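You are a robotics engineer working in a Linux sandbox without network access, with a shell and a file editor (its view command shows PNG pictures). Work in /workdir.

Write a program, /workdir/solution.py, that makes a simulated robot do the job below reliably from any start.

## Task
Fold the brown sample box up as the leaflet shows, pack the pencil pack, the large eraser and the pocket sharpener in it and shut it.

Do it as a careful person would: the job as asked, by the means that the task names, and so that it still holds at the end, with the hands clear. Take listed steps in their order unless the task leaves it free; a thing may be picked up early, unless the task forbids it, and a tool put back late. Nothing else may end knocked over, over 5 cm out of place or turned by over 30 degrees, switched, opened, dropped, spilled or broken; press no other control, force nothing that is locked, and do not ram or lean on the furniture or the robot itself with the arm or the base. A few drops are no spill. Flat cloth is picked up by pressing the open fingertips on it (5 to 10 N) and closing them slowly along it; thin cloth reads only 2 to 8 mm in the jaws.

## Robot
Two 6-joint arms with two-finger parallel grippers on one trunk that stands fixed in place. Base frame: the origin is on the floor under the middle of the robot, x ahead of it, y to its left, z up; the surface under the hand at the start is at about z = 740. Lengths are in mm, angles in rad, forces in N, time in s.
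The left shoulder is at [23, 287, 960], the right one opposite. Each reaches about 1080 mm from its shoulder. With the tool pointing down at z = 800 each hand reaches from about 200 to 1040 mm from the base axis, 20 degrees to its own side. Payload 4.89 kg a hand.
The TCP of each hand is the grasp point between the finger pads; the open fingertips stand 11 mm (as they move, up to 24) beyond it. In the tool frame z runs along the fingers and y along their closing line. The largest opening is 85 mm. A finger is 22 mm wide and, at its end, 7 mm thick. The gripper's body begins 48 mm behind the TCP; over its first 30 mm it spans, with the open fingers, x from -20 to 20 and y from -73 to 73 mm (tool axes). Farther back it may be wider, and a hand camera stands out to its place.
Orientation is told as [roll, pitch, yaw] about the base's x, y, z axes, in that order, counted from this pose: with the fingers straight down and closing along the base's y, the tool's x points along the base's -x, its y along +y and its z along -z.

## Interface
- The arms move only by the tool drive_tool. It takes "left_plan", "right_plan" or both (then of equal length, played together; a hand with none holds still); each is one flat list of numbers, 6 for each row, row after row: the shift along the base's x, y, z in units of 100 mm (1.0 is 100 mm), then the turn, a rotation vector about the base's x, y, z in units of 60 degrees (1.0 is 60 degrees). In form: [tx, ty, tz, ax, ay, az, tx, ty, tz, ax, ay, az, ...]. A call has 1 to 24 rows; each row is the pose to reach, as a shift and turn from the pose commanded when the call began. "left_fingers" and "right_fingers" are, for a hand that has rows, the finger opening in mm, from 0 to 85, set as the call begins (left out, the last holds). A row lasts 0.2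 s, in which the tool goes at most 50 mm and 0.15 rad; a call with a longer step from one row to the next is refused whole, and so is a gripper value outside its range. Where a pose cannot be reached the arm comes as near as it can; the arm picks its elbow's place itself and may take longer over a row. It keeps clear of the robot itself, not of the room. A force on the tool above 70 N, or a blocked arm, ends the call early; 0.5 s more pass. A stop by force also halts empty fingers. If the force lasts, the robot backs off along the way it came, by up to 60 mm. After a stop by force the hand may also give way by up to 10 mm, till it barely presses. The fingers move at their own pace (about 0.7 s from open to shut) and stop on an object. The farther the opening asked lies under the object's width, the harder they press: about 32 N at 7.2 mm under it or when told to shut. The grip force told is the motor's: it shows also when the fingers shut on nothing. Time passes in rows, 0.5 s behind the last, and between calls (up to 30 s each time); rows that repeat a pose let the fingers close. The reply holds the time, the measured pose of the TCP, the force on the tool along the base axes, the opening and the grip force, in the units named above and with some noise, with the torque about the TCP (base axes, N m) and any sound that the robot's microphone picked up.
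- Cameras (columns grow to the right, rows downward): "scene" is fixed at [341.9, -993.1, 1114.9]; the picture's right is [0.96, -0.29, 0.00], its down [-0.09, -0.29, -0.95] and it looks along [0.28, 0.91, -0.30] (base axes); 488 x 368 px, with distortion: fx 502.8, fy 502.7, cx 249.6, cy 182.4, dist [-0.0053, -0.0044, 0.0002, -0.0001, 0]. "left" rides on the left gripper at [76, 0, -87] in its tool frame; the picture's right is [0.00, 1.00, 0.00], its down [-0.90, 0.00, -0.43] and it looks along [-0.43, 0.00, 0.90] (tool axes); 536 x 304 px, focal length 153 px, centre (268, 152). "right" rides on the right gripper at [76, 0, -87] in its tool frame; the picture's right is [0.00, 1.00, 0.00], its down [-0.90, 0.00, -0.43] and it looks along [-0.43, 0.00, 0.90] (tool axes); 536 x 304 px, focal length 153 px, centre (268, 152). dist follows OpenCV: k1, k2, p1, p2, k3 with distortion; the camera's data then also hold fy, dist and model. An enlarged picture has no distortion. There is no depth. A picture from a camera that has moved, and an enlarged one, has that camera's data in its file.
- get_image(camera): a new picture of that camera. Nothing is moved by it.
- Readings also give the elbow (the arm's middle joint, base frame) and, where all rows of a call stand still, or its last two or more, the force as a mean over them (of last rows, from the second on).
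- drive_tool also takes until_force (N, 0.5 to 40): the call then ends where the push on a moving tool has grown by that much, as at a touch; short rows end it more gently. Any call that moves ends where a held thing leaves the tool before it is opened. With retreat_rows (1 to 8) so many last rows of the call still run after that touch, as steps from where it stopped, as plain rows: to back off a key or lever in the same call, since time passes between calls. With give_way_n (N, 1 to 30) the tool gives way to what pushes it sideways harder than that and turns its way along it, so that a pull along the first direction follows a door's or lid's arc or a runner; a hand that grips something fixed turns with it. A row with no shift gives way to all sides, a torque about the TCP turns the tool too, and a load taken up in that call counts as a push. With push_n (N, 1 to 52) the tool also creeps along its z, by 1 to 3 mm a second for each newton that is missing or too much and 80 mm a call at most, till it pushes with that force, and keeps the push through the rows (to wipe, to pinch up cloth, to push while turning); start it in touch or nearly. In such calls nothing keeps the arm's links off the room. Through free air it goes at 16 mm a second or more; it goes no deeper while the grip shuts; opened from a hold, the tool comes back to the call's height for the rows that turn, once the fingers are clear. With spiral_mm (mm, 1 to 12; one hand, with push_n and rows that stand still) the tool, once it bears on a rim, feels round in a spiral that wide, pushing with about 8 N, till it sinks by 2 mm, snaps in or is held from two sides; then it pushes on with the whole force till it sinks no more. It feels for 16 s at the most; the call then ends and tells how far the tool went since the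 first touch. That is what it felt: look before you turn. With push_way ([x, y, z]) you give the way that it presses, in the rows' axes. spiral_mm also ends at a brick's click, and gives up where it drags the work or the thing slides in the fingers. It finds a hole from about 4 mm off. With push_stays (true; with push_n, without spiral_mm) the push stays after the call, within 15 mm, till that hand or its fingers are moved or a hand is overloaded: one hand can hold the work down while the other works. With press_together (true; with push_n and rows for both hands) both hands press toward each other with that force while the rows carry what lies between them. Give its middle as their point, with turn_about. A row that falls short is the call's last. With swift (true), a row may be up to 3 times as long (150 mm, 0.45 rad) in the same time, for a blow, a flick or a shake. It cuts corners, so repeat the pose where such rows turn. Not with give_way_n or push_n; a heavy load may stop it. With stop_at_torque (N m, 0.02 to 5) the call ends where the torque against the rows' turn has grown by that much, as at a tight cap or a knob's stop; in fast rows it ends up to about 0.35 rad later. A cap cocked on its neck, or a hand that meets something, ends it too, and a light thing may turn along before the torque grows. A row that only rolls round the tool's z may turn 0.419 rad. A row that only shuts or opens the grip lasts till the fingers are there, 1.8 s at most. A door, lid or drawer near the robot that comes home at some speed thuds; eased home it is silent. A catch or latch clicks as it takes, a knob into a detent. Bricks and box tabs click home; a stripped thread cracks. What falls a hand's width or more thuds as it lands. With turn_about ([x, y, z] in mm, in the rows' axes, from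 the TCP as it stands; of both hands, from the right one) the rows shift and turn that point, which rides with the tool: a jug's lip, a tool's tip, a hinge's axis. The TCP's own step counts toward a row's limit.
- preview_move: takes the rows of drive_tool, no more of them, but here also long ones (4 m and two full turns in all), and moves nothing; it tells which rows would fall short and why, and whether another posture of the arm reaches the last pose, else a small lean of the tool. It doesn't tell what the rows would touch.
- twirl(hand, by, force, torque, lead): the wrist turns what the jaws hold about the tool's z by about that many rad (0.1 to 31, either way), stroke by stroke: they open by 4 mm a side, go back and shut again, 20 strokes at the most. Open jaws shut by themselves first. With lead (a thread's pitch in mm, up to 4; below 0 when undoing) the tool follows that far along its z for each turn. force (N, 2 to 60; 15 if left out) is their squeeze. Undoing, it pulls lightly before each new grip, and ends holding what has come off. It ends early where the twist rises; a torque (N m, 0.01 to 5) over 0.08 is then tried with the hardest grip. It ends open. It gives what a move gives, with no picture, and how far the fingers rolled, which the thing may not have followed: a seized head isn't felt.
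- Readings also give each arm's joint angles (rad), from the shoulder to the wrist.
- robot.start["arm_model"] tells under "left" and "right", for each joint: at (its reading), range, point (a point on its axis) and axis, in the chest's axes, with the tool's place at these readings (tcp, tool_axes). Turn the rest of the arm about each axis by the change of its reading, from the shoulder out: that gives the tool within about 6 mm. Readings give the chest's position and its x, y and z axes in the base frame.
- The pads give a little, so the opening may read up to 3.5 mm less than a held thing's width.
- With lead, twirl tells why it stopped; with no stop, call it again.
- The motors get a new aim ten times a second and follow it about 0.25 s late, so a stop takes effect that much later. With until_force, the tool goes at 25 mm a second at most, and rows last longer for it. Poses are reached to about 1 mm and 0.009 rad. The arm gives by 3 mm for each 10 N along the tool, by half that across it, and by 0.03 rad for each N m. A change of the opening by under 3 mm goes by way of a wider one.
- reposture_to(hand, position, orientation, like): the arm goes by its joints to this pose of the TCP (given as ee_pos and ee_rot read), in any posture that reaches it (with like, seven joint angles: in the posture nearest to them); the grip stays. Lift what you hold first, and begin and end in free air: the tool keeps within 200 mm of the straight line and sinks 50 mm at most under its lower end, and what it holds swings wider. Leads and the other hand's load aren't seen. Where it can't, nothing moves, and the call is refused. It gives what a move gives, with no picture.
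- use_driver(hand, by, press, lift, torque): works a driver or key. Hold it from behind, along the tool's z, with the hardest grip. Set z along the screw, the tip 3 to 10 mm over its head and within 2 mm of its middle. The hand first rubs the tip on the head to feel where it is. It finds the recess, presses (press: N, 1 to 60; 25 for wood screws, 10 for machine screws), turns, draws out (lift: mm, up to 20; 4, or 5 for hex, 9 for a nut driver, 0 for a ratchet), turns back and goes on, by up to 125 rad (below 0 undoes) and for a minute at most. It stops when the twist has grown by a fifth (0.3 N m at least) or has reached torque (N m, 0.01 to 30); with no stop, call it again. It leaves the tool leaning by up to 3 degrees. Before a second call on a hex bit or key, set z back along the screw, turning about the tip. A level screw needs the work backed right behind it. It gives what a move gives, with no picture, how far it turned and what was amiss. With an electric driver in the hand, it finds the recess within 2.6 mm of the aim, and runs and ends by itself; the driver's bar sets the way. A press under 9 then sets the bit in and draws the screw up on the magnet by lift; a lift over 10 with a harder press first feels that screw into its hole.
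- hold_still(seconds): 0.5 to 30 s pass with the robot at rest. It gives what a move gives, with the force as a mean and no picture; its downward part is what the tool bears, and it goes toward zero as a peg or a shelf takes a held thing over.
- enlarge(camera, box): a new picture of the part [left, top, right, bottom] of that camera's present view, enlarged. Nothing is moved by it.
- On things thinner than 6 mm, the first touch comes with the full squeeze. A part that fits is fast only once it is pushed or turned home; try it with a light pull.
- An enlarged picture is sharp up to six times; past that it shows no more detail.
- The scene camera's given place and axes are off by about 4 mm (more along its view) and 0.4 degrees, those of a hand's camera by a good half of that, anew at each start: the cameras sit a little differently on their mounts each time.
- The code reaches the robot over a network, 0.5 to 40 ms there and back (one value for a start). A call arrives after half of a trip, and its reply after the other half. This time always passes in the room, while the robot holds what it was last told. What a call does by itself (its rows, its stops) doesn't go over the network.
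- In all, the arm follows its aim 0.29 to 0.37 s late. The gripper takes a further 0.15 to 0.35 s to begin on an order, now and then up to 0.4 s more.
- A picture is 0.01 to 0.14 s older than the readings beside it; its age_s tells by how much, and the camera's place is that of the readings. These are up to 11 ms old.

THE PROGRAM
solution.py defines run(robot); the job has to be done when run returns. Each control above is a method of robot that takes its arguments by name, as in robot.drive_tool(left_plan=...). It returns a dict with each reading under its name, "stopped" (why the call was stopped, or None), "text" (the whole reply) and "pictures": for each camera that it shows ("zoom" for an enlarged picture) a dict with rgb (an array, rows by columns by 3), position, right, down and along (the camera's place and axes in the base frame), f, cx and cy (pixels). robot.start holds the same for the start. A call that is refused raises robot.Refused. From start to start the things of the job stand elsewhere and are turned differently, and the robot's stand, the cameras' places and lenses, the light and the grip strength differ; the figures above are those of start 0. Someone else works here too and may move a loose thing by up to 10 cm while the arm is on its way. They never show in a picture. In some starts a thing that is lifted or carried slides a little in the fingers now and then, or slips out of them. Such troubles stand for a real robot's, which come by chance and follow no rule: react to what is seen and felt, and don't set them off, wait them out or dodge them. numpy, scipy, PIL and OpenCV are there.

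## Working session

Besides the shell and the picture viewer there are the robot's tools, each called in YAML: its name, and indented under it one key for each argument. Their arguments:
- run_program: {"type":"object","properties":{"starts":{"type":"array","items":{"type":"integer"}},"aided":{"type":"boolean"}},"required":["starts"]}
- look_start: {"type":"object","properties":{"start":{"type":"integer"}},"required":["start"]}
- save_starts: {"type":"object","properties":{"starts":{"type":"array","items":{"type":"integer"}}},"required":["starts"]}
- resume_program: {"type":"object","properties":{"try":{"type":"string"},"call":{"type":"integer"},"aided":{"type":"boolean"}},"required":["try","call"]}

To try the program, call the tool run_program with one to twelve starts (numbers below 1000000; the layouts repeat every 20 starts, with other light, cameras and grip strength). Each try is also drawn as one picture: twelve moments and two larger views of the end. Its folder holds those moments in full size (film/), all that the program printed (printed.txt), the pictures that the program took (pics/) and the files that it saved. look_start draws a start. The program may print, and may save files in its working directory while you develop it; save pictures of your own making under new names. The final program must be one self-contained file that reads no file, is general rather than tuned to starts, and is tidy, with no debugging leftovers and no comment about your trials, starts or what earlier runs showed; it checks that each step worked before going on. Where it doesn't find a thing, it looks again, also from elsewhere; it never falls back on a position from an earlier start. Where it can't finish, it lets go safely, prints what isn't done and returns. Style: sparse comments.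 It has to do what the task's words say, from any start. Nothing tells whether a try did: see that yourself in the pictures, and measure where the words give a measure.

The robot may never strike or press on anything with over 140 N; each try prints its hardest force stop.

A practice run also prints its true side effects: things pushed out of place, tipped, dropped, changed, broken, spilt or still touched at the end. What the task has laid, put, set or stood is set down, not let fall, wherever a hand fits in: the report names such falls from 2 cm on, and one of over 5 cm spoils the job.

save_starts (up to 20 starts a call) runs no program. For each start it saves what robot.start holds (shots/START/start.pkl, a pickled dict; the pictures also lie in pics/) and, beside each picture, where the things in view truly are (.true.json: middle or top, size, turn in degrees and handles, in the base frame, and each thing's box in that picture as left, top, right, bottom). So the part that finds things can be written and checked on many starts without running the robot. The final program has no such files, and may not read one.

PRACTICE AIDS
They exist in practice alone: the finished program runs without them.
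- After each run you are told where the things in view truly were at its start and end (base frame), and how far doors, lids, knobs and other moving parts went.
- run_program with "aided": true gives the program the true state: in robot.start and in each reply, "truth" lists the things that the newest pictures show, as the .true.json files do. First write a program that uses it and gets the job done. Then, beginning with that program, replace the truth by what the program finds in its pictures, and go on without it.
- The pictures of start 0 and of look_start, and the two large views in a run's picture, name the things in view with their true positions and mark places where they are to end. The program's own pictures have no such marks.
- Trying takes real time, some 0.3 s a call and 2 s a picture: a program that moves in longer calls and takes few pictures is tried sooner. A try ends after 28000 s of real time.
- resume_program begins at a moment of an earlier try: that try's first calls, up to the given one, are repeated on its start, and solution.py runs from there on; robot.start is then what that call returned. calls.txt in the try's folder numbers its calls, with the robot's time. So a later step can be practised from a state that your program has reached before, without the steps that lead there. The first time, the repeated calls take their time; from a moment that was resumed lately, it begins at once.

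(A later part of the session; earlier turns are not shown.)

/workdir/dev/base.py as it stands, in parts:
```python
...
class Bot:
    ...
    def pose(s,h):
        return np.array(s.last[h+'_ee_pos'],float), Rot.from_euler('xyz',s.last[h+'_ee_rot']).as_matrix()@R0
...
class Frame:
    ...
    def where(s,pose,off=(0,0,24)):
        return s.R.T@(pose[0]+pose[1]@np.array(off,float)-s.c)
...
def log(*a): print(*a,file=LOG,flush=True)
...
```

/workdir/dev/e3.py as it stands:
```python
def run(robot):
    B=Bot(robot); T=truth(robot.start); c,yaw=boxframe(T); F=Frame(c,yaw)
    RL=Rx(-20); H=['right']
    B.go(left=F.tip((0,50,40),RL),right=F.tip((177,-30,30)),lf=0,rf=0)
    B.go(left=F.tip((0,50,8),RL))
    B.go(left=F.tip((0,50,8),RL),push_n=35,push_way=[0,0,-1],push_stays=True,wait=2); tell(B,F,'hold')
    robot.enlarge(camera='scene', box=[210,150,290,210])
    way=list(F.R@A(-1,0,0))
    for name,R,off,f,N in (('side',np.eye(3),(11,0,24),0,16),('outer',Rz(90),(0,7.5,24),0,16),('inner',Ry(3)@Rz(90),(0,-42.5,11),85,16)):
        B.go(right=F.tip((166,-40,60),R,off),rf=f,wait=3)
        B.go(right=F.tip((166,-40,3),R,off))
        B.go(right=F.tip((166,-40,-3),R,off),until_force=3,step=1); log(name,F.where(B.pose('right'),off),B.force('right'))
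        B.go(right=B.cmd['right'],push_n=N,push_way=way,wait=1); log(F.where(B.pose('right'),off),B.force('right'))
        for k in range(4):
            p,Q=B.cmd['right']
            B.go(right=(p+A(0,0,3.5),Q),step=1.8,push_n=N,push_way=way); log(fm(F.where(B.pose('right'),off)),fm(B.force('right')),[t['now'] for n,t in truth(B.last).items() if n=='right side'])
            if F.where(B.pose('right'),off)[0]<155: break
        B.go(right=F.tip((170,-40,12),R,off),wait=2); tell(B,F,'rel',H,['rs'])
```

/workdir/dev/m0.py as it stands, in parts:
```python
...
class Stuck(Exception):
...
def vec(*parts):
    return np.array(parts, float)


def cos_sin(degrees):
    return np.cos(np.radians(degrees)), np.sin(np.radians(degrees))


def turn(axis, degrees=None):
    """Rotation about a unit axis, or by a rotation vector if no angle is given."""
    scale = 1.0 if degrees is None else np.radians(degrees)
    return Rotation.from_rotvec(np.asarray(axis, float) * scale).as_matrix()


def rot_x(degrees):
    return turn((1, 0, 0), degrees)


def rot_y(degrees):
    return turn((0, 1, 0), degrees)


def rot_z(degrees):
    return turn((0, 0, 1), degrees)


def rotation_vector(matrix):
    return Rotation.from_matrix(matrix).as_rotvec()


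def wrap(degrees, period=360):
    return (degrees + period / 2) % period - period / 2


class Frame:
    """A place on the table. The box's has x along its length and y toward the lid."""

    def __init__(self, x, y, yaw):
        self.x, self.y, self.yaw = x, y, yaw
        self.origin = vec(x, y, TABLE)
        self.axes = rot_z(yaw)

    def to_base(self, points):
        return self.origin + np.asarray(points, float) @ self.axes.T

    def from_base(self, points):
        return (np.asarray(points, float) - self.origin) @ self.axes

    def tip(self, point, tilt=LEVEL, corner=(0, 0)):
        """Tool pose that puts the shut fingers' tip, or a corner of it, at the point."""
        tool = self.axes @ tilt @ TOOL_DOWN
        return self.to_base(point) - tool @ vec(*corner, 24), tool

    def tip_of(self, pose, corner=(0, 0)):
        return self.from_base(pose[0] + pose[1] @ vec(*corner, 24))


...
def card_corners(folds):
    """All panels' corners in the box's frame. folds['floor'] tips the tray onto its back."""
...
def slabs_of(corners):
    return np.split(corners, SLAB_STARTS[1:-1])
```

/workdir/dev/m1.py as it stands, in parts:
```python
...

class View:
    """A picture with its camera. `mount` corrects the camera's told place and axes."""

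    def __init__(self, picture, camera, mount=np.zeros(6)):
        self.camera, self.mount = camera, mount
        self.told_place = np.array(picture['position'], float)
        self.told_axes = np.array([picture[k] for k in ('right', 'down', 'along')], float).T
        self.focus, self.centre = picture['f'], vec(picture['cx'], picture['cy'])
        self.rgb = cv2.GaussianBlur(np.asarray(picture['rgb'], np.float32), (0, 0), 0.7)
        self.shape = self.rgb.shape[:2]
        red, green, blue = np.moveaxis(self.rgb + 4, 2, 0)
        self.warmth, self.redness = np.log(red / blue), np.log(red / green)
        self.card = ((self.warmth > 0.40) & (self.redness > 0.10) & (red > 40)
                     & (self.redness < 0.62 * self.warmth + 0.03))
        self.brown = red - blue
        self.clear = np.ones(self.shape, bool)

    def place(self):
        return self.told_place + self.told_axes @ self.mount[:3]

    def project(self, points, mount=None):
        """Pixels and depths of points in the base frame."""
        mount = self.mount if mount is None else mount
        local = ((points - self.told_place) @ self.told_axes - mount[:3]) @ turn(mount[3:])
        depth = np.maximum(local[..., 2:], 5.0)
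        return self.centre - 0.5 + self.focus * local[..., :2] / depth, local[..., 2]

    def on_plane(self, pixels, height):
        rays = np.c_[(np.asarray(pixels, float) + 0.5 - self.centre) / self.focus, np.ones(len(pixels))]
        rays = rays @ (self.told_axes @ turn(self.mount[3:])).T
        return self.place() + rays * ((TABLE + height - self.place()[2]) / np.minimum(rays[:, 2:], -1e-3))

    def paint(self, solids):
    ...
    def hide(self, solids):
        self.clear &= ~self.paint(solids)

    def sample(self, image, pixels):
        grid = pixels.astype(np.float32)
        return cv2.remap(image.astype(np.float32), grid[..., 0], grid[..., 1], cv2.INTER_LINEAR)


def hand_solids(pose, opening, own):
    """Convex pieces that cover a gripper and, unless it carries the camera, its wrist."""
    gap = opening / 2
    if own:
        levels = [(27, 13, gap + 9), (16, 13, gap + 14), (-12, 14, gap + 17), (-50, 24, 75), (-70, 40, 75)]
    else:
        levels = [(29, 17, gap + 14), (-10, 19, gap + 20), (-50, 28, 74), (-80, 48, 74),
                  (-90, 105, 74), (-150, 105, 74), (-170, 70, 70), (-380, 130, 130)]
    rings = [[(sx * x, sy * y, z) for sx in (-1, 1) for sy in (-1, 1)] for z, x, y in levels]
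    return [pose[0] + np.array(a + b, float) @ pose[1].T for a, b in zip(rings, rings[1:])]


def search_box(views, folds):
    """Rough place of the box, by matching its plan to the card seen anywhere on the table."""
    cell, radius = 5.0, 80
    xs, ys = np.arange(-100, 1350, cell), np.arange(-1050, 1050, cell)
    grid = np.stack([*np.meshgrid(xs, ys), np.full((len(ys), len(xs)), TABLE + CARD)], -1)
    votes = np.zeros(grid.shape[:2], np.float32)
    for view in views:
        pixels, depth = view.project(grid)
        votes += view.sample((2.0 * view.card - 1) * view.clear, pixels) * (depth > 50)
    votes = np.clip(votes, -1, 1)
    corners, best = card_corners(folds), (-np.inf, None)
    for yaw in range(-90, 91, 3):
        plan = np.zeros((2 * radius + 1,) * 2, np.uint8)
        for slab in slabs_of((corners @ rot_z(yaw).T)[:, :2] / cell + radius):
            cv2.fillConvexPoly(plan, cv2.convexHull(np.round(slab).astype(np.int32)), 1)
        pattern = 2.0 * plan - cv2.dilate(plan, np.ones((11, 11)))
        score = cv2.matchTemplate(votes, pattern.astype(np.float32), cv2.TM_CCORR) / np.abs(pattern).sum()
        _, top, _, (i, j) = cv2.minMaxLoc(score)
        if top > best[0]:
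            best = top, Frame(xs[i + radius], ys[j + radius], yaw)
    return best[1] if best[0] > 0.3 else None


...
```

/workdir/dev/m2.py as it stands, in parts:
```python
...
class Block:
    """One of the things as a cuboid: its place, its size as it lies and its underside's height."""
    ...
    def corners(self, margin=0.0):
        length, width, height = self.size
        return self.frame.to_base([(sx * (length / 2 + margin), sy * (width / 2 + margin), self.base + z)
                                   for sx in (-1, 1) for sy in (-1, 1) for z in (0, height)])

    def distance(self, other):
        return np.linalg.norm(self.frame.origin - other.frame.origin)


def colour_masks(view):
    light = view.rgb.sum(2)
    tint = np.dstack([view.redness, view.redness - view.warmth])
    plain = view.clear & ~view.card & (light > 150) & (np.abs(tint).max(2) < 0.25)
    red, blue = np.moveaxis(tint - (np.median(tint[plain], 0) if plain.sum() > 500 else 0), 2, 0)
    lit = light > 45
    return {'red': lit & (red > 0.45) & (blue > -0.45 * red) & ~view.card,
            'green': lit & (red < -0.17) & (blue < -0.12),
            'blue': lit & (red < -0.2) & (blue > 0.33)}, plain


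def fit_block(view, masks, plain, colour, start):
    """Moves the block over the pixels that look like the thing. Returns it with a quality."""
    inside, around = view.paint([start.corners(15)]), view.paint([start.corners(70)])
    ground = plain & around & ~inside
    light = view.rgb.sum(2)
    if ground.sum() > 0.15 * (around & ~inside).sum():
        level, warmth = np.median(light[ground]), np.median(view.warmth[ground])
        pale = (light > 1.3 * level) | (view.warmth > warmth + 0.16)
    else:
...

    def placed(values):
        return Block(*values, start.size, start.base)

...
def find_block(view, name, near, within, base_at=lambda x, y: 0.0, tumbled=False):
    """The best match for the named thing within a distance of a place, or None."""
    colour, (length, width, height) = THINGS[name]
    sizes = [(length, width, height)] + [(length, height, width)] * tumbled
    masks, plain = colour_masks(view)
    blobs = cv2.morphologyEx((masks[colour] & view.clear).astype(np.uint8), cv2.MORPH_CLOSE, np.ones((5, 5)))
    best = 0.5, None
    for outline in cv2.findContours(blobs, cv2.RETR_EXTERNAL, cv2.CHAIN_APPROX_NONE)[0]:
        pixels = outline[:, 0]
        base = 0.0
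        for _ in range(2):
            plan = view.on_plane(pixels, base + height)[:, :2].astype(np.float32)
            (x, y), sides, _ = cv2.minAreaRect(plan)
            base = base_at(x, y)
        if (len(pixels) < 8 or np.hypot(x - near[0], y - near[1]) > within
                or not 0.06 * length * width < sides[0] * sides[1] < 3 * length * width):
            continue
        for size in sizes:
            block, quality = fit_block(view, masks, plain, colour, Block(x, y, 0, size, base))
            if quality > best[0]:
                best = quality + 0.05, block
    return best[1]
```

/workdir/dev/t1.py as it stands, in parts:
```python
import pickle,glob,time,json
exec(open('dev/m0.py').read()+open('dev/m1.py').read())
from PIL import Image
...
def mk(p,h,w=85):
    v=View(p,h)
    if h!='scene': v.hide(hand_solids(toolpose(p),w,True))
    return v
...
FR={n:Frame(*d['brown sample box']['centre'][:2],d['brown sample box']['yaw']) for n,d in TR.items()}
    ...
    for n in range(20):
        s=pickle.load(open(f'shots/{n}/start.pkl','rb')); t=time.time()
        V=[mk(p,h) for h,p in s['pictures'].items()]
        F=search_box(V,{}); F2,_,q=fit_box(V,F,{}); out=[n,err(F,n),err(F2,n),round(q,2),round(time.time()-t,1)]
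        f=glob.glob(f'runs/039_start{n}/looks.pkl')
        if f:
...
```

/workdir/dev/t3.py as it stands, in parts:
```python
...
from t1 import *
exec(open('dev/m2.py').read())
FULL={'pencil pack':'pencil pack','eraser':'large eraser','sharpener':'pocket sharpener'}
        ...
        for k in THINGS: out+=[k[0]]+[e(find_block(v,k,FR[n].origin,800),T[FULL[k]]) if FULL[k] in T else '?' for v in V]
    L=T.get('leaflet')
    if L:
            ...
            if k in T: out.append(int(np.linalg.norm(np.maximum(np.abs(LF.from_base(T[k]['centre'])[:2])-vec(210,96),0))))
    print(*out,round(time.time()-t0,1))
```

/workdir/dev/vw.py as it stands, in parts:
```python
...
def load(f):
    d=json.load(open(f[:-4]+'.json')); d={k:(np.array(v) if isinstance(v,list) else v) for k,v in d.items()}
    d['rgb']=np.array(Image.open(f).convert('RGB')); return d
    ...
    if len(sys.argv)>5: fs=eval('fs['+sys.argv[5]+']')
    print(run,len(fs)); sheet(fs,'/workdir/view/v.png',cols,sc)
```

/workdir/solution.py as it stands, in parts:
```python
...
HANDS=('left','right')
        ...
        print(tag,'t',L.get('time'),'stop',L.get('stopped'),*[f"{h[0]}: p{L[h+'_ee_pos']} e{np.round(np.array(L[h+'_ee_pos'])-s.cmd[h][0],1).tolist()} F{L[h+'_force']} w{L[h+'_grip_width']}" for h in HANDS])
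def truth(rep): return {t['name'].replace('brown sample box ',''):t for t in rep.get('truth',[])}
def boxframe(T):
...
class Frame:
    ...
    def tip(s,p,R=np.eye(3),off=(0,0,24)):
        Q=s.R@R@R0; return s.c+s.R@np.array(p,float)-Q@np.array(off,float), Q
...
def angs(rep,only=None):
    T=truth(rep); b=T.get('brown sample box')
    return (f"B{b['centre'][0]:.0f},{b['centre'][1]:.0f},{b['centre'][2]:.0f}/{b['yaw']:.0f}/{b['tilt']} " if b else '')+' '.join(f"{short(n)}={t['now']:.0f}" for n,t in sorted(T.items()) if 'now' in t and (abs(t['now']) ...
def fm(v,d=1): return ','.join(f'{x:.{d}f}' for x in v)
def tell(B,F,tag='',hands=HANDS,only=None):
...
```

```bash
cd /workdir; python3 - <<'E'
import re
s=open('dev/m1.py').read()
a=s.index('class View:'); b=s.index('    def place(self)')
s=s[:a]+'''class View:
    """A picture with its camera. `mount` corrects the camera's told place and axes.

    Colours are taken relative to the table's `tint`, which drops the light's colour cast."""

    def __init__(self, picture, camera, mount=np.zeros(6), tint=None):
        self.camera, self.mount = camera, mount
        self.told_place = np.array(picture['position'], float)
        self.told_axes = np.array([picture[k] for k in ('right', 'down', 'along')], float).T
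        self.focus, self.centre = picture['f'], vec(picture['cx'], picture['cy'])
        rgb = cv2.GaussianBlur(np.asarray(picture['rgb'], np.float32), (0, 0), 0.7)
        red, green, blue = np.moveaxis(rgb + 4, 2, 0)
        self.shape, self.light, self.brown = red.shape, rgb.sum(2), red - blue
        colour = np.log(np.dstack([red / blue, red / green]))
        if tint is None:
            grey = (self.light > 150) & (np.abs(colour).max(2) < 0.3)
            tint = np.percentile(colour[grey], 20, axis=0) if grey.sum() > 500 else np.zeros(2)
        self.tint = tint
        self.warmth, self.redness = np.moveaxis(colour - tint, 2, 0)
        self.card = ((self.warmth > 0.52) & (self.light > 60) & (self.redness > 0.15)
                     & (self.redness < 0.5 * self.warmth + 0.06))
        self.clear = np.ones(self.shape, bool)

'''+s[b:]
a=s.index('def hand_solids'); b=s.index('def search_box')
s=s[:a]+'''def hand_solids(pose, opening, own):
    """Convex pieces that cover a gripper and, unless it carries the camera, its wrist."""
    gap = opening / 2
    if own:
        parts = [[(min(26, tip_reach(opening) + 3), 13, side * (gap - 1), side * (gap + 10)),
                  (0, 14, side * (gap - 1), side * (gap + 16)), (-22, 20, side * (gap - 8), side * (gap + 26)),
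                  (-50, 24, 0, side * 75), (-70, 40, 0, side * 75)] for side in (-1, 1)]
    else:
        parts = [[(z, x, -y, y) for z, x, y in (
            (29, 17, gap + 14), (-10, 19, gap + 20), (-50, 28, 74), (-80, 48, 74),
            (-90, 105, 74), (-150, 105, 74), (-170, 70, 70), (-380, 130, 130))]]
    solids = []
    for levels in parts:
        rings = [[(sx * x, y, z) for sx in (-1, 1) for y in ys] for z, x, *ys in levels]
        solids += [pose[0] + np.array(a + b, float) @ pose[1].T for a, b in zip(rings, rings[1:])]
    return solids


'''+s[b:]
open('dev/m1.py','w').write(s)
s=open('dev/m0.py').read()
s=s.replace('''class Frame:''','''def tip_reach(opening):
    """How far the fingertips stand beyond the TCP."""
    return np.sqrt(57.5 ** 2 - max(opening / 2 - 5.5, 0) ** 2) - 33.3


class Frame:''')
open('dev/m0.py','w').write(s)
s=open('dev/m2.py').read()
a=s.index('def colour_masks'); b=s.index('    def placed(values)')
s=s[:a]+'''def colour_masks(view):
    lit, warmth, redness = view.light > 45, view.warmth, view.redness
    return {'red': lit & (redness > 0.3) & (redness > 0.5 * warmth + 0.12),
            'green': lit & (warmth > -0.12) & (redness < 0.48 * warmth - 0.16),
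            'blue': lit & (warmth < -0.18)}


def fit_block(view, masks, colour, start):
    """Moves the block over the pixels that look like the thing. Returns it with a quality."""
    score = np.where((view.warmth > 0.17) & ~view.card, 0.6, -1.0)
    score[view.light < 0.4 * np.median(view.light[view.paint([start.corners(50)])])] = 0.0
    for name, mask in masks.items():
        score[mask] = 1.0 if name == colour else -1.0
    score *= view.clear

'''+s[b:]
s=s.replace('masks, plain = colour_masks','masks = colour_masks').replace('masks, plain, colour','masks, colour')
open('dev/m2.py','w').write(s)
s=open('dev/t3.py').read()
s=s[:s.index("    L=T.get('leaflet')")]+"    print(*out,round(time.time()-t0,1))\n"
open('dev/t3.py','w').write(s)
E
python3 dev/t3.py; python3 dev/t1.py | grep '|'
```

```text
0 p (0.9,-1.2,0) (-0.1,0.5,0) (0.5,1.0,0) e (-1.6,2.3,4) (-0.5,0.8,-0) s (3.9,-5.0,2) (1.7,-1.1,0) 2.6
1 p (1.5,-0.5,0) (1.4,-0.0,0) (0.9,-0.4,0) e (-1.0,0.3,5) (-1.4,0.3,0) s (1.0,-5.7,4) (0.2,-1.4,0) 2.2
2 p (-1.8,0.5,-1) (-1.5,-0.2,-0) (-1.0,-0.4,-0) e (0.5,-3.5,4) (-1.6,-1.2,2) s (-0.2,5.1,-10) (-0.4,-0.7,1) 2.2
3 p -- (-0.6,-0.1,-0) (-0.8,-0.6,-0) e (-0.3,0.6,0) (0.0,-0.4,1) s (-1.7,4.2,4) (-0.4,1.4,-2) 2.1
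4 p -- (1.2,-0.3,-0) (1.7,0.3,-0) e (-4.2,0.1,6) (-0.8,0.3,-2) s -- (0.4,0.5,0) 2.0
5 p (2.5,4.5,-2) (2.8,2.9,0) -- e (3.1,1.4,4) (0.6,-6.2,-6) (-2.1,-4.0,3) s -- (8.3,9.0,2) (8.1,2.5,-1) 0.9
6 p (-0.9,-2.6,0) (0.1,-1.6,0) (0.6,-0.5,0) e (-1.1,-1.4,2) (-1.1,-0.0,-2) s (-0.5,-4.9,0) (2.2,-1.2,0) 1.9
7 p (2.2,-1.7,0) (0.5,-0.2,0) (0.8,0.2,0) e (1.9,-6.0,3) (-0.3,-0.6,-0) s (-3.2,-5.4,1) (1.2,-0.8,2) 2.1
8 p (0.2,-8.3,0) (-0.9,1.1,0) (-0.6,-0.5,0) e (0.2,1.3,-1) (0.3,1.1,0) s (1.3,-1.6,2) (0.4,-0.3,-2) 2.2
9 p (0.7,-0.8,0) (1.1,-1.1,0) (0.6,-0.1,0) e (-1.2,-0.3,-1) (-0.1,0.0,-0) s (-2.6,0.2,5) (-0.2,-0.4,0) 2.2
10 p (-2.4,3.3,0) (-0.4,-1.1,0) (-6.7,-1.6,2) e (-3.3,8.0,-1) (-2.5,-2.0,1) (-0.9,0.7,0) s (3.5,-0.8,2) -- (0.0,-2.5,0) 0.6
11 p -- (4.4,5.0,1) -- e (4.2,-3.2,-2) (2.6,-7.2,2) -- s (1.9,3.2,0) (6.0,1.3,-4) (0.4,-6.6,-2) 1.1
12 p (0.5,10.4,0) -- (5.1,4.7,-1) e (-9.1,-6.3,-3) (-2.5,2.5,5) (1.2,-1.9,-3) s (9.0,5.3,-6) (5.2,-0.0,0) (-0.5,-1.7,-1) 0.8
13 p -- (1.6,1.7,0) (-4.3,2.4,-0) e (-10.5,-7.9,-4) -- (7.0,1.3,-4) s (-11.1,-12.2,-12) -- (3.7,0.1,1) 0.8
14 p (3.4,2.9,-0) -- (4.2,7.5,2) e -- -- -- s (1.1,-0.9,-4) (1.3,-5.4,-5) (-0.2,-0.6,4) 0.8
15 p (0.0,0.3,0) (-1.1,2.2,0) (-0.7,1.0,0) e -- (0.6,0.5,-2) s (0.6,4.3,-5) (0.5,-0.1,0) 1.9
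16 p (-0.0,-4.1,-0) (-3.6,2.1,-1) (5.1,-0.1,1) e -- -- -- s (5.3,6.5,-76) -- (0.2,-0.9,2) 0.9
17 p (0.9,7.4,1) (1.7,1.8,0) (-0.1,-2.2,1) e -- -- (1.9,-0.6,-0) s (-6.9,-17.6,22) (-5.0,0.7,-18) (-2.2,1.6,1) 0.9
18 p (-25.2,3.2,0) -- (-2.9,-0.6,0) e (-5.1,-30.5,0) (10.4,0.4,0) (-1.2,-0.2,5) s (-11.2,26.3,6) (-8.3,-9.7,-5) (-0.1,-0.3,1) 1.2
19 p (7.3,4.1,-1) (-0.6,-2.9,0) (0.7,6.4,1) e -- (-1.6,-5.5,0) -- s -- (3.8,1.5,-32) (-4.4,1.8,0) 0.5
0 [-2.86, -3.57, -1.16] [-0.93, 0.06, -0.31] 0.99 0.8 | [0.19, -0.48, -0.33] 0.99 [0.66, -0.02, -0.22] [-0.19, -0.91, -0.23]
1 [-0.56, 1.22, 0.08] [0.82, 0.46, 0.29] 0.96 0.8 | [-0.04, -1.15, 0.23] 0.98 [-0.95, 0.32, 0.02] [-0.01, -2.23, 0.18]
2 [-3.64, 0.61, -0.48] [-1.25, 0.88, 0.23] 0.96 0.9 | [-0.83, 0.2, -0.02] 0.99 [0.4, 1.1, 0.27] [-2.02, -0.46, 0.55]
3 [1.13, -1.73, 0.95] [3.48, -2.18, 0.18] 0.76 1.0 | [-0.17, -0.41, -0.14] 1.0 [0.44, -0.01, 0.01] [-0.18, -0.9, -0.08]
4 [-0.02, -0.05, 0.06] [1.14, -1.46, 0.03] 1.0 0.8 | [-0.42, -1.07, -0.09] 1.0 [-0.01, 0.03, 0.0] [-0.87, -1.83, 0.1]
6 [5.49, -1.38, 1.02] [1.39, 0.25, 0.03] 0.65 0.8 | [0.38, -0.99, -0.08] 1.0 [0.5, -0.07, -0.05] [-0.16, -2.04, 0.15]
7 [-0.07, 2.53, 0.87] [0.22, -0.33, 0.11] 0.76 0.8 | [0.37, -0.66, 0.16] 1.0 [-0.17, -0.55, 0.03] [0.94, -0.95, -0.16]
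8 [1.41, 3.85, 1.07] [-0.11, 0.78, -0.02] 0.88 0.7 | [0.33, -1.27, -0.04] 1.0 [-0.66, -0.15, -0.26] [0.61, -2.63, -0.23]
9 [-4.76, 0.15, -0.52] [-1.17, -4.45, 0.07] 0.88 0.8 | [-0.28, -0.27, -0.05] 1.0 [-0.64, 0.55, -0.14] [-0.71, -1.24, 0.22]
15 [-2.26, 5.73, 0.1] [-4.09, -0.54, -0.08] 0.8 0.9 | [-0.86, -0.14, -0.16] 1.0 [-0.85, 0.07, -0.16] [-1.2, -0.24, -0.02]
```

```bash
cd /workdir; cat > dev/t5.py <<'E'
import sys; sys.path.insert(0,'dev')
from t1 import *
tiles=[]
for n in range(20):
    s=pickle.load(open(f'shots/{n}/start.pkl','rb'))
    X,Y=np.meshgrid(np.arange(440,-300,-4.),np.arange(600,-520,-4.),indexing='ij')
    G=FR[n].to_base(np.stack([X,Y,0*X],-1)); out=np.zeros(X.shape+(3,),np.uint8)
    for h in ('scene','right','left'):
        p=s['pictures'][h]; v=mk(p,h); px,d=v.project(G); ok=(v.sample(v.clear,px)>0.99)&(d>50)
        im=np.dstack([v.sample(p['rgb'][...,k],px) for k in range(3)])
        if h=='left': ok&=(Y>0)|(out.sum(2)==0)
        out[ok]=im[ok]
    out=(255*(out/255.)**0.7).astype(np.uint8)
    for x,y in ((178,15),(165,228),(165,380),(140,150),(0,380)): cv2.circle(out,(int((600-y)/4),int((440-x)/4)),2,(255,0,255),-1)
    cv2.putText(out,f'{n} {FR[n].x:.0f},{FR[n].y:.0f},{FR[n].yaw:.0f}',(2,180),0,0.4,(255,255,0),1); tiles.append(out)
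Image.fromarray(np.vstack([np.hstack(tiles[i:i+5]) for i in range(0,20,5)])).save('view/v.png')
E
python3 dev/t5.py
```

```text
(no output)
```

View /workdir/view/v.png

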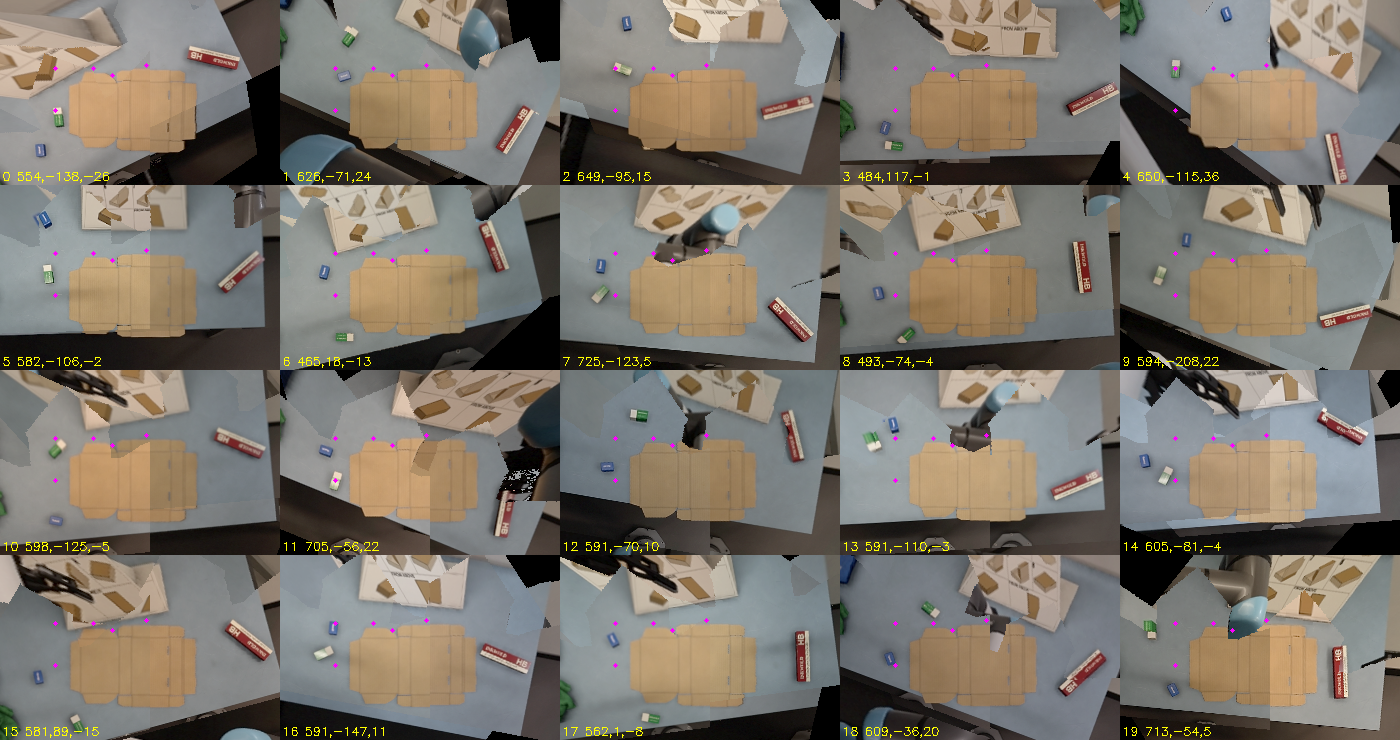

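```bash
cd /workdir; cat > dev/t5.py <<'E'
import sys; sys.path.insert(0,'dev')
from t1 import *
tiles=[]
for n in (0,15,6,2,9,1):
    o,_=pickle.load(open(f'runs/039_start{n}/looks.pkl','rb'))
    X,Y=np.meshgrid(np.arange(300,-200,-2.),np.arange(480,-400,-2.),indexing='ij')
    G=FR[n].to_base(np.stack([X,Y,0*X],-1)); out=np.zeros(X.shape+(3,),np.uint8)
    for i in (2,0,1):
        p=o[i][2]; v=mk(p,o[i][1]); px,d=v.project(G); ok=(v.sample(v.clear,px)>0.99)&(d>50)
        im=np.dstack([v.sample(p['rgb'][...,k],px) for k in range(3)])
        if i==1: ok&=(Y<0)
        out[ok]=im[ok]
    out=(255*(out/255.)**0.7).astype(np.uint8)
    for x0,y0,x1,y1 in ((164,8,186,22),(152,221,174,235),(-11,325,11,347),(24,-207,46,-185)): cv2.rectangle(out,(int((480-y0)/2),int((300-x0)/2)),(int((480-y1)/2),int((300-x1)/2)),(255,0,255),1)
    cv2.putText(out,f'{n}',(2,240),0,0.5,(255,255,0),1); tiles.append(out)
Image.fromarray(np.vstack([np.hstack(tiles[i:i+3]) for i in range(0,6,3)])).save('view/v.png')
E
python3 dev/t5.py
```

```text
(no output)
```

View /workdir/view/v.png

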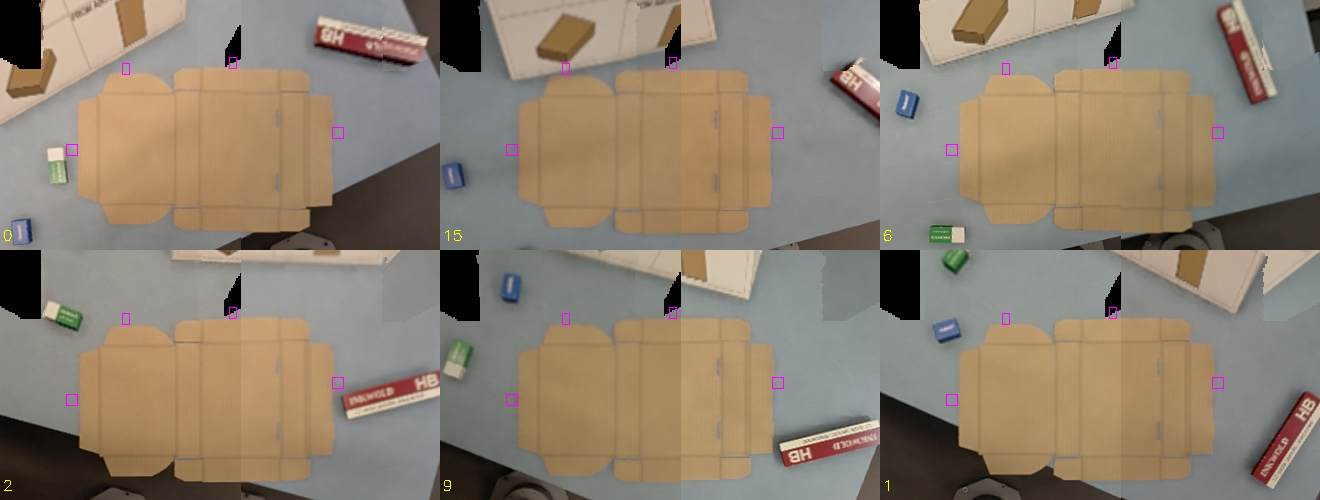

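```bash
cd /workdir; cat > dev/m3.py <<'E'

# ---------------------------------------------------------------- moving the arms

def other(hand):
    return LEFT if hand == RIGHT else RIGHT


class Arms:
    """Drives the hands through poses (position, axes) given in the base frame."""

    def __init__(self, robot):
        self.robot, self.reading, self.clicks = robot, robot.start, 0
        self.aim = {hand: self.pose(hand) for hand in HANDS}

    def pose(self, hand):
        turned = Rotation.from_euler('xyz', self.reading[hand + '_ee_rot']).as_matrix()
        return vec(*self.reading[hand + '_ee_pos']), turned @ TOOL_DOWN

    def force(self, hand):
        return vec(*self.reading[hand + '_force'])

    def load(self, hand):
        return np.linalg.norm(self.force(hand))

    def opening(self, hand):
        return self.reading[hand + '_grip_width']

    def take(self, reading):
        self.reading = reading
        self.clicks += reading['text'].count('click')

    def rest(self, seconds):
        self.take(self.robot.hold_still(seconds=seconds))

    def rows(self, hand, poses, step):
        (place, axes), rows = self.aim[hand], []
        for to_place, to_axes in poses:
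            twist = rotation_vector(to_axes @ axes.T)
            count = max(1, int(np.ceil(max(np.linalg.norm(to_place - place) / step, np.linalg.norm(twist) / 0.14))))
            rows += [(place + (to_place - place) * k / count, turn(twist * k / count) @ axes)
                     for k in range(1, count + 1)]
            place, axes = to_place, to_axes
        return rows

    def together(self, ways, fingers=None, step=40, wait=0, **options):
        """Plays each hand's poses at `step` mm a row. Returns False if the move was stopped."""
        plans = {hand: self.rows(hand, poses, step) for hand, poses in ways.items()}
        count = max(map(len, plans.values())) + wait
        plans = {hand: rows + rows[-1:] * (count - len(rows)) for hand, rows in plans.items()}
        for first in range(0, count, 24):
            order = dict(options)
            for hand, rows in plans.items():
                place, axes = self.aim[hand]
                order[hand + '_plan'] = [float(value) for p, a in rows[first:first + 24] for value in
                                         (*(p - place) / 100, *rotation_vector(a @ axes.T) / (np.pi / 3))]
                if fingers is not None and first == 0:
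                    order[hand + '_fingers'] = float(fingers)
            self.take(self.robot.drive_tool(**order))
            for hand, rows in plans.items():
                self.aim[hand] = self.aim_after(hand, rows[first:first + 24], options.get('push_way'))
            if self.reading['stopped']:
                return False
        return True

    def aim_after(self, hand, rows, push_way):
        """The pose that the robot holds as commanded; the next call's rows count from it."""
        (place, axes), (at, at_axes) = rows[-1], self.pose(hand)
        unloaded = at - 0.15 * self.force(hand)
        twist = rotation_vector(at_axes @ axes.T)
        free = self.load(hand) < 2
        if self.reading['stopped'] or (free and (np.linalg.norm(at - place) > 5 or np.linalg.norm(twist) > 0.04)):
            return unloaded, (axes if np.linalg.norm(twist) < 0.04 else at_axes)
        if push_way is not None:
            return place + vec(*push_way) * ((unloaded - place) @ push_way), axes
        if free and at[2] > TABLE + 45:
            return place + 0.3 * (at - place), turn(0.3 * twist) @ axes
        return place, axes

    def go(self, hand, *poses, **options):
        return self.together({hand: poses or [self.aim[hand]]}, **options)

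    def shift(self, hand, by, **options):
        place, axes = self.aim[hand]
        return self.go(hand, (place + by, axes), **options)

    def arrive(self, hand, *poses, **options):
        """A move through free air that has to end at its last pose."""
        place, axes = poses[-1]
        for _ in range(3):
            if not self.go(hand, *poses, **options):
                raise Stuck(f'the {hand} hand met something on its way')
            at, at_axes = self.pose(hand)
            if np.linalg.norm(at - place) < 4 and np.linalg.norm(rotation_vector(at_axes @ axes.T)) < 0.04:
                return
            poses = poses[-1:]
        raise Stuck(f'the {hand} hand cannot reach its place')

    def press(self, hand, way, newtons, stiffness=3.3, most=5.0, tries=9, until=lambda: False):
        """Steps along the way till the hand pushes with that force."""
        for attempt in range(tries):
            force = self.force(hand)
            push = -force @ way
            if until() or (attempt and abs(push - newtons) < 0.12 * newtons + 0.5):
                return True
            relief = (force + push * way) * 0.15 if way[2] < -0.9 and push > 4 else 0
            self.shift(hand, way * np.clip((newtons - push) / stiffness, -most, most) + relief, wait=1)
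        return until()

    def lift(self, hand, height):
        """Rises gently off whatever the hand touches, till the TCP is that high over the table."""
        place, axes = self.aim[hand]
        now = self.pose(hand)[0][2]
        if now < TABLE + height:
            off = min(now + 12, TABLE + height)
            self.go(hand, *[(vec(*place[:2], z), axes) for z in ((place[2] + off) / 2, off, TABLE + height)])

E
cat > dev/m4.py <<'E'

# ---------------------------------------------------------------- the job

CAMERA_OUT = {LEFT: rot_z(-90), RIGHT: rot_z(90)}
LOOKOUTS = {LEFT: [(0, 240, 270), (-60, 330, 300), (0, 170, 340)],
            RIGHT: [(0, -130, 270), (-60, -220, 300), (0, -70, 340)]}
HALF_FINGER, HALF_TIP = 11.0, 6.3
ROLL_X = 25.0


def roll_point(front, rim, inner, along):
    """(y, z) of a point on the outside of the inner wall, for these three folds."""
    point, angle = vec(-WALL_Y, CARD / 2), 0
    for fold, length in ((front, WALL), (rim, RIM), (inner, along)):
        angle += fold
        cos, sin = cos_sin(angle)
        point = point + length * vec(-cos, sin)
    return point + CARD / 2 * vec(-sin, -cos)


def lid_point(back, lid, along, gap=CARD / 2):
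    """(y, z) of a point on the outside of the lid, for these two folds."""
    cos, sin = cos_sin(back + lid)
    return vec(WALL_Y, CARD / 2) + WALL * vec(*cos_sin(back)) + along * vec(cos, sin) + gap * vec(sin, -cos)


class Job:
    def __init__(self, robot):
        self.robot, self.arms = robot, Arms(robot)
        self.box, self.folds, self.things, self.packed = None, {}, {}, {}
        self.mounts = {hand: np.zeros(6) for hand in HANDS}
        self.tints = {hand: None for hand in HANDS}
        self.first_poses = dict(self.arms.aim)
        self.first_views = {name: self.view_of(picture, name) for name, picture in robot.start['pictures'].items()}

    # ------------------------------------------------------------ looking

    def view_of(self, picture, camera):
        view = View(picture, camera, self.mounts.get(camera, np.zeros(6)), self.tints.get(camera))
        for hand in HANDS:
            view.hide(hand_solids(self.arms.pose(hand), self.arms.opening(hand), hand == camera))
        return view

    def picture(self, camera, points=None):
        """A new view; of a hand's camera, enlarged to the points if there are any."""
        lens = self.first_views[camera]
        size = vec(*lens.shape[::-1])
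        low, high = np.zeros(2), size
        if points is not None:
            (first, first_axes), (place, axes) = self.first_poses[camera], self.arms.pose(camera)
            pixels = np.clip(lens.project(first + (points - place) @ axes @ first_axes.T)[0], 0, size)
            half = size * np.clip(((pixels.max(0) - pixels.min(0) + 24) / size).max(), 0.3, 1) / 2
            middle = np.clip((pixels.max(0) + pixels.min(0)) / 2, half, size - half)
            low, high = middle - half, middle + half
        reply = self.robot.enlarge(camera=camera, box=[int(round(v)) for v in (*low, *high)])
        return self.view_of(reply['pictures']['zoom'], camera)

    def card(self):
        return self.box.to_base(card_corners(self.folds))

    def to_lookout(self, hand, spot=0):
        self.arms.lift(hand, 130)
        point = vec(*LOOKOUTS[hand][spot])
        if hand == LEFT and self.folds.get('floor'):
            point[1] += 90
        self.arms.go(hand, self.box.tip(point), wait=1)

    def look(self, hand, loose=()):
        """Finds the box anew with this hand's camera and returns the view."""
        for spot in range(len(LOOKOUTS[hand])):
            self.to_lookout(hand, spot)
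            view = self.picture(hand, self.card())
            box, folds, share = fit_box([view], self.box, self.folds, loose)
            if share < 0.65:
                view = self.picture(hand)
                for start in filter(None, (box, search_box([view], self.folds))):
                    box, folds, share = max((box, folds, share), fit_box([view], start, self.folds, loose),
                                            key=lambda fit: fit[2])
            if share >= 0.65 - 0.1 * spot:
                self.box, self.folds = box, folds
                return view
        raise Stuck('the box cannot be made out')

    def shows(self, view, name, least):
        """Whether the silhouette allows that this fold has at least that angle; else notes its angle."""
        angles = fold_seen(view, self.box, self.folds, name, range(0, 111, 10))
        if max(angles) < least:
            self.folds[name] = float(np.median(angles))
        return max(angles) >= least

    def find_box(self):
        """Finds the flat blank, and from two ways of holding each camera also how it sits on its hand."""
        views = list(self.first_views.values())
        for spots in ([(520, 150), (520, -150)], [(450, 380), (450, -380)], [(680, 200), (680, -200)], None):
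            self.box = search_box(views, {})
            if self.box and self.calibrate():
                return
            if spots:
                self.arms.together({hand: [Frame(*spot, 0).tip((0, 0, 330))] for hand, spot in zip(HANDS, spots)}, wait=1)
                views = [self.picture(camera) for camera in self.first_views]
        raise Stuck('the flat box is not found')

    def calibrate(self):
        poses = [{hand: [self.box.tip(LOOKOUTS[hand][0])] for hand in HANDS},
                 {hand: [self.box.tip((0, y, 270), CAMERA_OUT[hand])] for hand, y in zip(HANDS, (190, -70))}]
        for hand in HANDS:
            self.arms.lift(hand, 250)
        views = []
        for ways in poses:
            self.arms.together(ways, fingers=85, wait=1)
            views += [self.picture(hand) for hand in HANDS]
        box, _, share = fit_box(views, self.box, {}, calibrate=HANDS)
        if share < 0.85:
            return False
        self.box = box
        for view in views[:2]:
            self.mounts[view.camera], self.tints[view.camera] = view.mount, view.tint
        for name in THINGS:
            found = (find_block(view, name, box.origin, 800) for view in views + list(self.first_views.values()))
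            self.things[name] = next(filter(None, found), None)
        self.arms.together(poses[0], fingers=0)
        return True

    # ------------------------------------------------------------ holding and creasing

    def pin(self, hand, point, tilt, newtons, corner=(0, 0), slack=12.0, loose=()):
        """Holds the card down at a point, and has the other hand look where the box now is."""
        arms, point = self.arms, vec(*point)
        rocks = point[1] > WALL_Y
        for _ in range(4):
            arms.arrive(hand, self.box.tip(point + 110 * UP, tilt, corner), self.box.tip(point + 60 * UP, tilt, corner))
            arms.go(hand, self.box.tip(point - 6 * UP, tilt, corner), step=5, until_force=6)
            down = self.box.tip_of(arms.pose(hand), corner)[2] < point[2] + 9
            if down:
                arms.press(hand, -UP, newtons)
                if rocks:
                    self.folds['floor'] = self.folds.get('back', 0)
            else:
                arms.lift(hand, 150)
            self.look(other(hand), loose)
            miss = self.box.tip_of(arms.pose(hand), corner) - point
            if down and abs(miss[1]) < slack and abs(miss[0]) < 12:
                return
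            self.unpin(hand)
        raise Stuck('the box cannot be held down')

    def unpin(self, hand):
        if self.folds.pop('floor', 0):
            self.arms.shift(hand, 45 * UP, step=4)
        self.arms.lift(hand, 130)

    def raise_edge(self, hand, crease, out, width, tilt, newtons=15, dwell=0):
        """Lifts a flat panel to 55 degrees by pushing on its edge with the flank of the shut fingers.

        Returns the function that places that flank out from and over the crease."""
        arms, out = self.arms, vec(*out, 0)

        def flank(distance, height):
            return self.box.tip(vec(*crease, height) + out * (distance + HALF_FINGER), tilt)

        for attempt in range(4):
            arms.arrive(hand, flank(width - 10, 90), flank(width - 10, 30))
            arms.go(hand, flank(width - 10, 7), flank(width + 4, 7), step=8)
            arms.go(hand, flank(width + 4, 2), flank(width + 4, -1), wait=1)
            for _ in range(3):
                height = self.box.tip_of(arms.pose(hand))[2]
                if -0.6 < height < 0.35:
                    break
                arms.shift(hand, -UP * np.clip(height + 0.3 * (height > 0), -2, 2), wait=1)
            inward = -self.box.axes @ out
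            arms.shift(hand, 5 * inward, step=2, wait=1)
            if arms.press(hand, inward, newtons + 2 * attempt, stiffness=4.5, most=2.5):
                slid = (self.box.tip_of(arms.pose(hand))[:2] - crease) @ out[:2] - HALF_FINGER - width
                self.box = Frame(*(self.box.origin - inward * np.clip(slid, -6, 6))[:2], self.box.yaw)
                (place, axes), radius = arms.aim[hand], width - 0.13 * newtons
                arc = [(place + radius * (inward * (1 - cos) + UP * sin), axes)
                       for cos, sin in map(cos_sin, np.linspace(0, 55, 10)[1:])]
                arms.go(hand, *arc, wait=dwell)
                if arms.load(hand) > 2.5:
                    arms.go(hand, flank(width + 2, 0.8 * width), flank(width + 2, 4), step=15)
                    return flank
            arms.shift(hand, 8 * UP - 3 * inward)
            self.look(hand)
        raise Stuck('a panel keeps slipping off the fingers')

    def overfold(self, hand, flank, width, angle, radius, seconds):
        """Pushes a raised panel past upright and keeps it there, since the crease springs back."""
        way = [flank(width * cos + CARD / 2 * sin, max(4, width * sin - 14))
               for cos, sin in map(cos_sin, range(10, 56, 9))]
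        way += [flank(12, 0.82 * width - 14), flank(CARD / 2, 0.9 * radius)]
        way += [flank(radius * cos + CARD / 2 * sin, radius * sin + CARD / 2 * (1 - cos))
                for cos, sin in map(cos_sin, np.linspace(105, angle, 4))]
        self.arms.go(hand, *way, step=15)
        self.arms.rest(seconds)
        self.arms.go(hand, flank(0, radius + 5), flank(22, radius + 5), flank(22, 90), step=20)

    def fold_until(self, hand, name, rests_at, least, fold, loose=()):
        for _ in range(3):
            fold()
            self.folds[name] = rests_at
            if self.shows(self.look(hand, loose), name, least):
                return
        raise Stuck(f'the fold {name} does not stay')

    # ------------------------------------------------------------ the leaflet's steps

    def fold_sides(self):
        self.pin(RIGHT, (0, -15, CARD), rot_x(35), 35)
        for sx in (1, -1):
            def fold():
                self.arms.go(LEFT, self.box.tip((130 * sx, 150, 130)))
                flank = self.raise_edge(LEFT, (SIDE_X * sx, 15), (sx, 0), SIDE_WIDTH, LEVEL)
                self.overfold(LEFT, flank, SIDE_WIDTH, 156, 34, 6)
                self.arms.go(LEFT, self.box.tip((130 * sx, 130, 130)))
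                self.folds.update({('ear', sx, sy): -8 for sy in (-1, 1)})
            self.fold_until(LEFT, ('side', sx), 84, 70, fold)

    def fold_ear(self, hand, sx, sy):
        def behind(angle, height=18, x=116):
            cos, sin = cos_sin(angle)
            clearance = CARD / 2 + HALF_FINGER * abs(cos) + 7.5 * sin
            return self.box.tip((sx * (x - 38 * sin + clearance * cos), sy * (SIDE_Y + 38 * cos + clearance * sin), height))

        def fold():
            self.arms.arrive(hand, behind(0, 110, 130), behind(0, 70, 130))
            self.arms.go(hand, behind(0, 18, 130), *map(behind, np.linspace(0, 160, 12)), step=15)
            self.arms.rest(4)
            self.arms.go(hand, *map(behind, np.linspace(160, 75, 5)), behind(75, 90), step=25)
            if sy < 0:
                # Folding an ear drags its side outward; the front wall needs the sides upright.
                outside, against = (self.box.tip((x * sx, -40, 25)) for x in (148, 125))
                self.arms.go(hand, self.box.tip((150 * sx, -90, 90)), self.box.tip((148 * sx, -40, 70)))
                self.arms.go(hand, outside, against, step=15, wait=5)
                self.arms.go(hand, outside, self.box.tip((148 * sx, -40, 70)), self.box.tip((130 * sx, -110, 110)))
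            self.folds['side', sx] = 80 if sy > 0 else 85
        self.fold_until(hand, ('ear', sx, sy), 91, 60, fold)

    def fold_ears(self):
        for sx in (-1, 1):
            self.fold_ear(LEFT, sx, 1)
        self.unpin(RIGHT)
        self.to_lookout(RIGHT)
        self.pin(LEFT, (0, 35, CARD), rot_x(-35), 25)
        for sx in (-1, 1):
            self.fold_ear(RIGHT, sx, -1)
        self.unpin(LEFT)

    def fold_front(self):
        """Creases the inner wall, stands the front wall up, rolls the inner wall over and locks it."""
        arms, across = self.arms, CAMERA_OUT[RIGHT]

        def finger(y, z, lean=0, corner=1):
            return self.box.tip((ROLL_X, y, z), rot_x(-lean) @ across, (-HALF_FINGER * corner, 0))

        LOOKOUT = self.box.tip((0, -260, 250))
        arms.go(RIGHT, LOOKOUT)
        self.pin_rim()
        arms.go(RIGHT, finger(-230, 150))
        self.raise_edge(RIGHT, (ROLL_X, INNER_Y), (0, -1), INNER, across, dwell=10)
        self.folds['inner'] = 20
        arms.go(RIGHT, finger(-190, 60), finger(-230, 130))
        self.unpin(LEFT)
        self.pin(LEFT, (ROLL_X, 55, CARD), rot_x(-40), 32, loose=['inner'])

        arms.arrive(RIGHT, finger(-175, 130), finger(-172, 45))
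        arms.go(RIGHT, finger(-184, 25), finger(-184, 4), step=8)
        way = []
        for folds in ((0, 3, 25), (0, 8, 36), (10, 11, 42), (24, 12, 44), (34, 12, 44)):
            y, z = roll_point(*folds, INNER)
            way.append(finger(y + 1, max(3, z - 14)))
        arms.go(RIGHT, *way, step=8)
        if arms.load(RIGHT) < 1.5:
            raise Stuck('the front wall does not rise')
        for *folds, along, lean, corner, deeper in (
                (50, 12, 42, 36, 0, 1, 0), (68, 12, 42, 40, 0, 1, 0), (84, 11, 42, 42, 0, 1, 0),
                (86, 11, 60, 39, 10, 1, 1), (84, 11, 80, 36, 22, 1, 1.5), (83, 12, 98, 36, 32, 1, 2),
                (85, 22, 105, 36, 38, 1, 2), (87, 38, 102, 24, 35, -1, 3), (88, 50, 102, 32, 28, -1, 2),
                (89, 58, 103, 40, 20, -1, 1)):
            y, z = roll_point(*folds, along)
            if not arms.go(RIGHT, finger(y, z - deeper, lean, corner), step=8) or arms.load(RIGHT) > 35:
                raise Stuck('the inner wall jams')
        for inward in range(3, 22, 3):
            arms.go(RIGHT, finger(y - inward, z - 1 + inward / 15, 20, -1), wait=1)
        arms.go(RIGHT, finger(-75, 14, 12, -1), finger(-76, 9, 6, -1), step=3, wait=1)
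        arms.press(RIGHT, self.box.axes @ vec(0, -1, 0), 10, stiffness=3, most=2.5)
        arms.shift(RIGHT, -5 * UP, step=2, wait=1)
        arms.press(RIGHT, -UP, 22, most=4)
        self.lock_tabs()
        self.folds.update({'front': 90, 'rim': 85, 'inner': 95, ('side', -1): 89, ('side', 1): 89})
        if not self.shows(self.look(RIGHT), 'front', 80):
            raise Stuck('the front wall does not stay locked')

    def pin_rim(self):
        """The left hand holds the wall's top strip, so that only the inner wall's crease gives."""
        arms, tilt, corner = self.arms, rot_x(-48), (0, HALF_TIP)
        for _ in range(3):
            arms.arrive(LEFT, *[self.box.tip((ROLL_X, y, z), tilt, corner) for y, z in ((-20, 130), (-133, 70), (-133, 30))])
            arms.go(LEFT, self.box.tip((ROLL_X, -133, -4), tilt, corner), step=5, until_force=6)
            arms.press(LEFT, -UP, 35)
            return

    def lock_tabs(self):
        """While the right hand keeps the inner wall in, the left presses the wall's top till it clicks."""
        arms, tilt = self.arms, rot_y(-20) @ CAMERA_OUT[LEFT]
        self.unpin(LEFT)
        above = [self.box.tip((x, y, z), tilt) for x, y, z in ((-100, 60, 140), (-85, -79, 110), (-80, -79, 70))]
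        arms.arrive(LEFT, *above)
        clicks = arms.clicks
        arms.go(LEFT, self.box.tip((-80, -79, 45), tilt), step=5, until_force=10)
        for newtons in (42, 55):
            if arms.press(LEFT, -UP, newtons, most=3, tries=14, until=lambda: arms.clicks > clicks) and arms.clicks > clicks:
                break
            arms.shift(RIGHT, self.box.axes @ vec(0, -2, 0), wait=2)
        else:
            raise Stuck('the tabs do not click into their slots')
        arms.press(LEFT, -UP, 35, most=4)
        arms.shift(RIGHT, self.box.axes @ vec(0, 6, 12), step=6)
        arms.go(LEFT, above[2], above[1], above[0])
        arms.shift(RIGHT, self.box.axes @ vec(0, 8, 80), step=15)
        self.to_lookout(LEFT)

    def fold_back(self):
        """Creases the back wall by holding it down and tipping the tray up over it."""
        arms, reach, height = self.arms, 2 * WALL_Y + CARD / 2, 19

        def on_wall(angle, off=0.0):
            cos, sin = cos_sin(angle)
            point = (0, WALL_Y - (reach + off) * cos + height * sin, CARD / 2 + (reach + off) * sin + height * cos)
            return self.box.tip(point, CAMERA_OUT[RIGHT], (-HALF_FINGER, 0))

        def swing(angles):
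            for start, end in zip(angles, angles[1:]):
                cos, sin = cos_sin((start + end) / 2)
                arms.shift(RIGHT, on_wall(end)[0] - on_wall(start)[0], step=6, push_n=9,
                           push_way=list(self.box.axes @ vec(0, cos, -sin)))
                if np.linalg.norm(arms.pose(RIGHT)[0] - on_wall(end)[0]) > 14:
                    return False
            return True

        self.pin(LEFT, (0, 118, CARD), rot_x(-45), 30, (0, HALF_TIP), slack=8)
        for _ in range(3):
            start = self.folds.get('floor', 0)
            place, axes = on_wall(start, 10)
            arms.arrive(RIGHT, (place + 90 * UP, axes), (place + 45 * UP, axes))
            arms.go(RIGHT, (place, axes), on_wall(start), step=10)
            arms.press(RIGHT, (on_wall(start)[0] - place) / 10, 9, stiffness=4.5, most=2.5)
            tipped = swing([start] + [angle for angle in (4, 10, 18, 28, 38, 48, 58, 68, 78, 88) if angle > start])
            if tipped:
                arms.rest(6)
                swing([88, 76, 64, 52, 40, 28, 17, 7])
            arms.shift(RIGHT, self.box.axes @ vec(0, -25, 8), step=10)
            self.folds['floor'] = self.folds['back'] = 14
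            self.look(RIGHT, ['floor'])
            if tipped:
                self.folds['back'] = self.folds['floor']
                self.unpin(LEFT)
                self.look(LEFT, ['back'])
                return
        raise Stuck('the back wall does not fold')

    def fold_lid(self):
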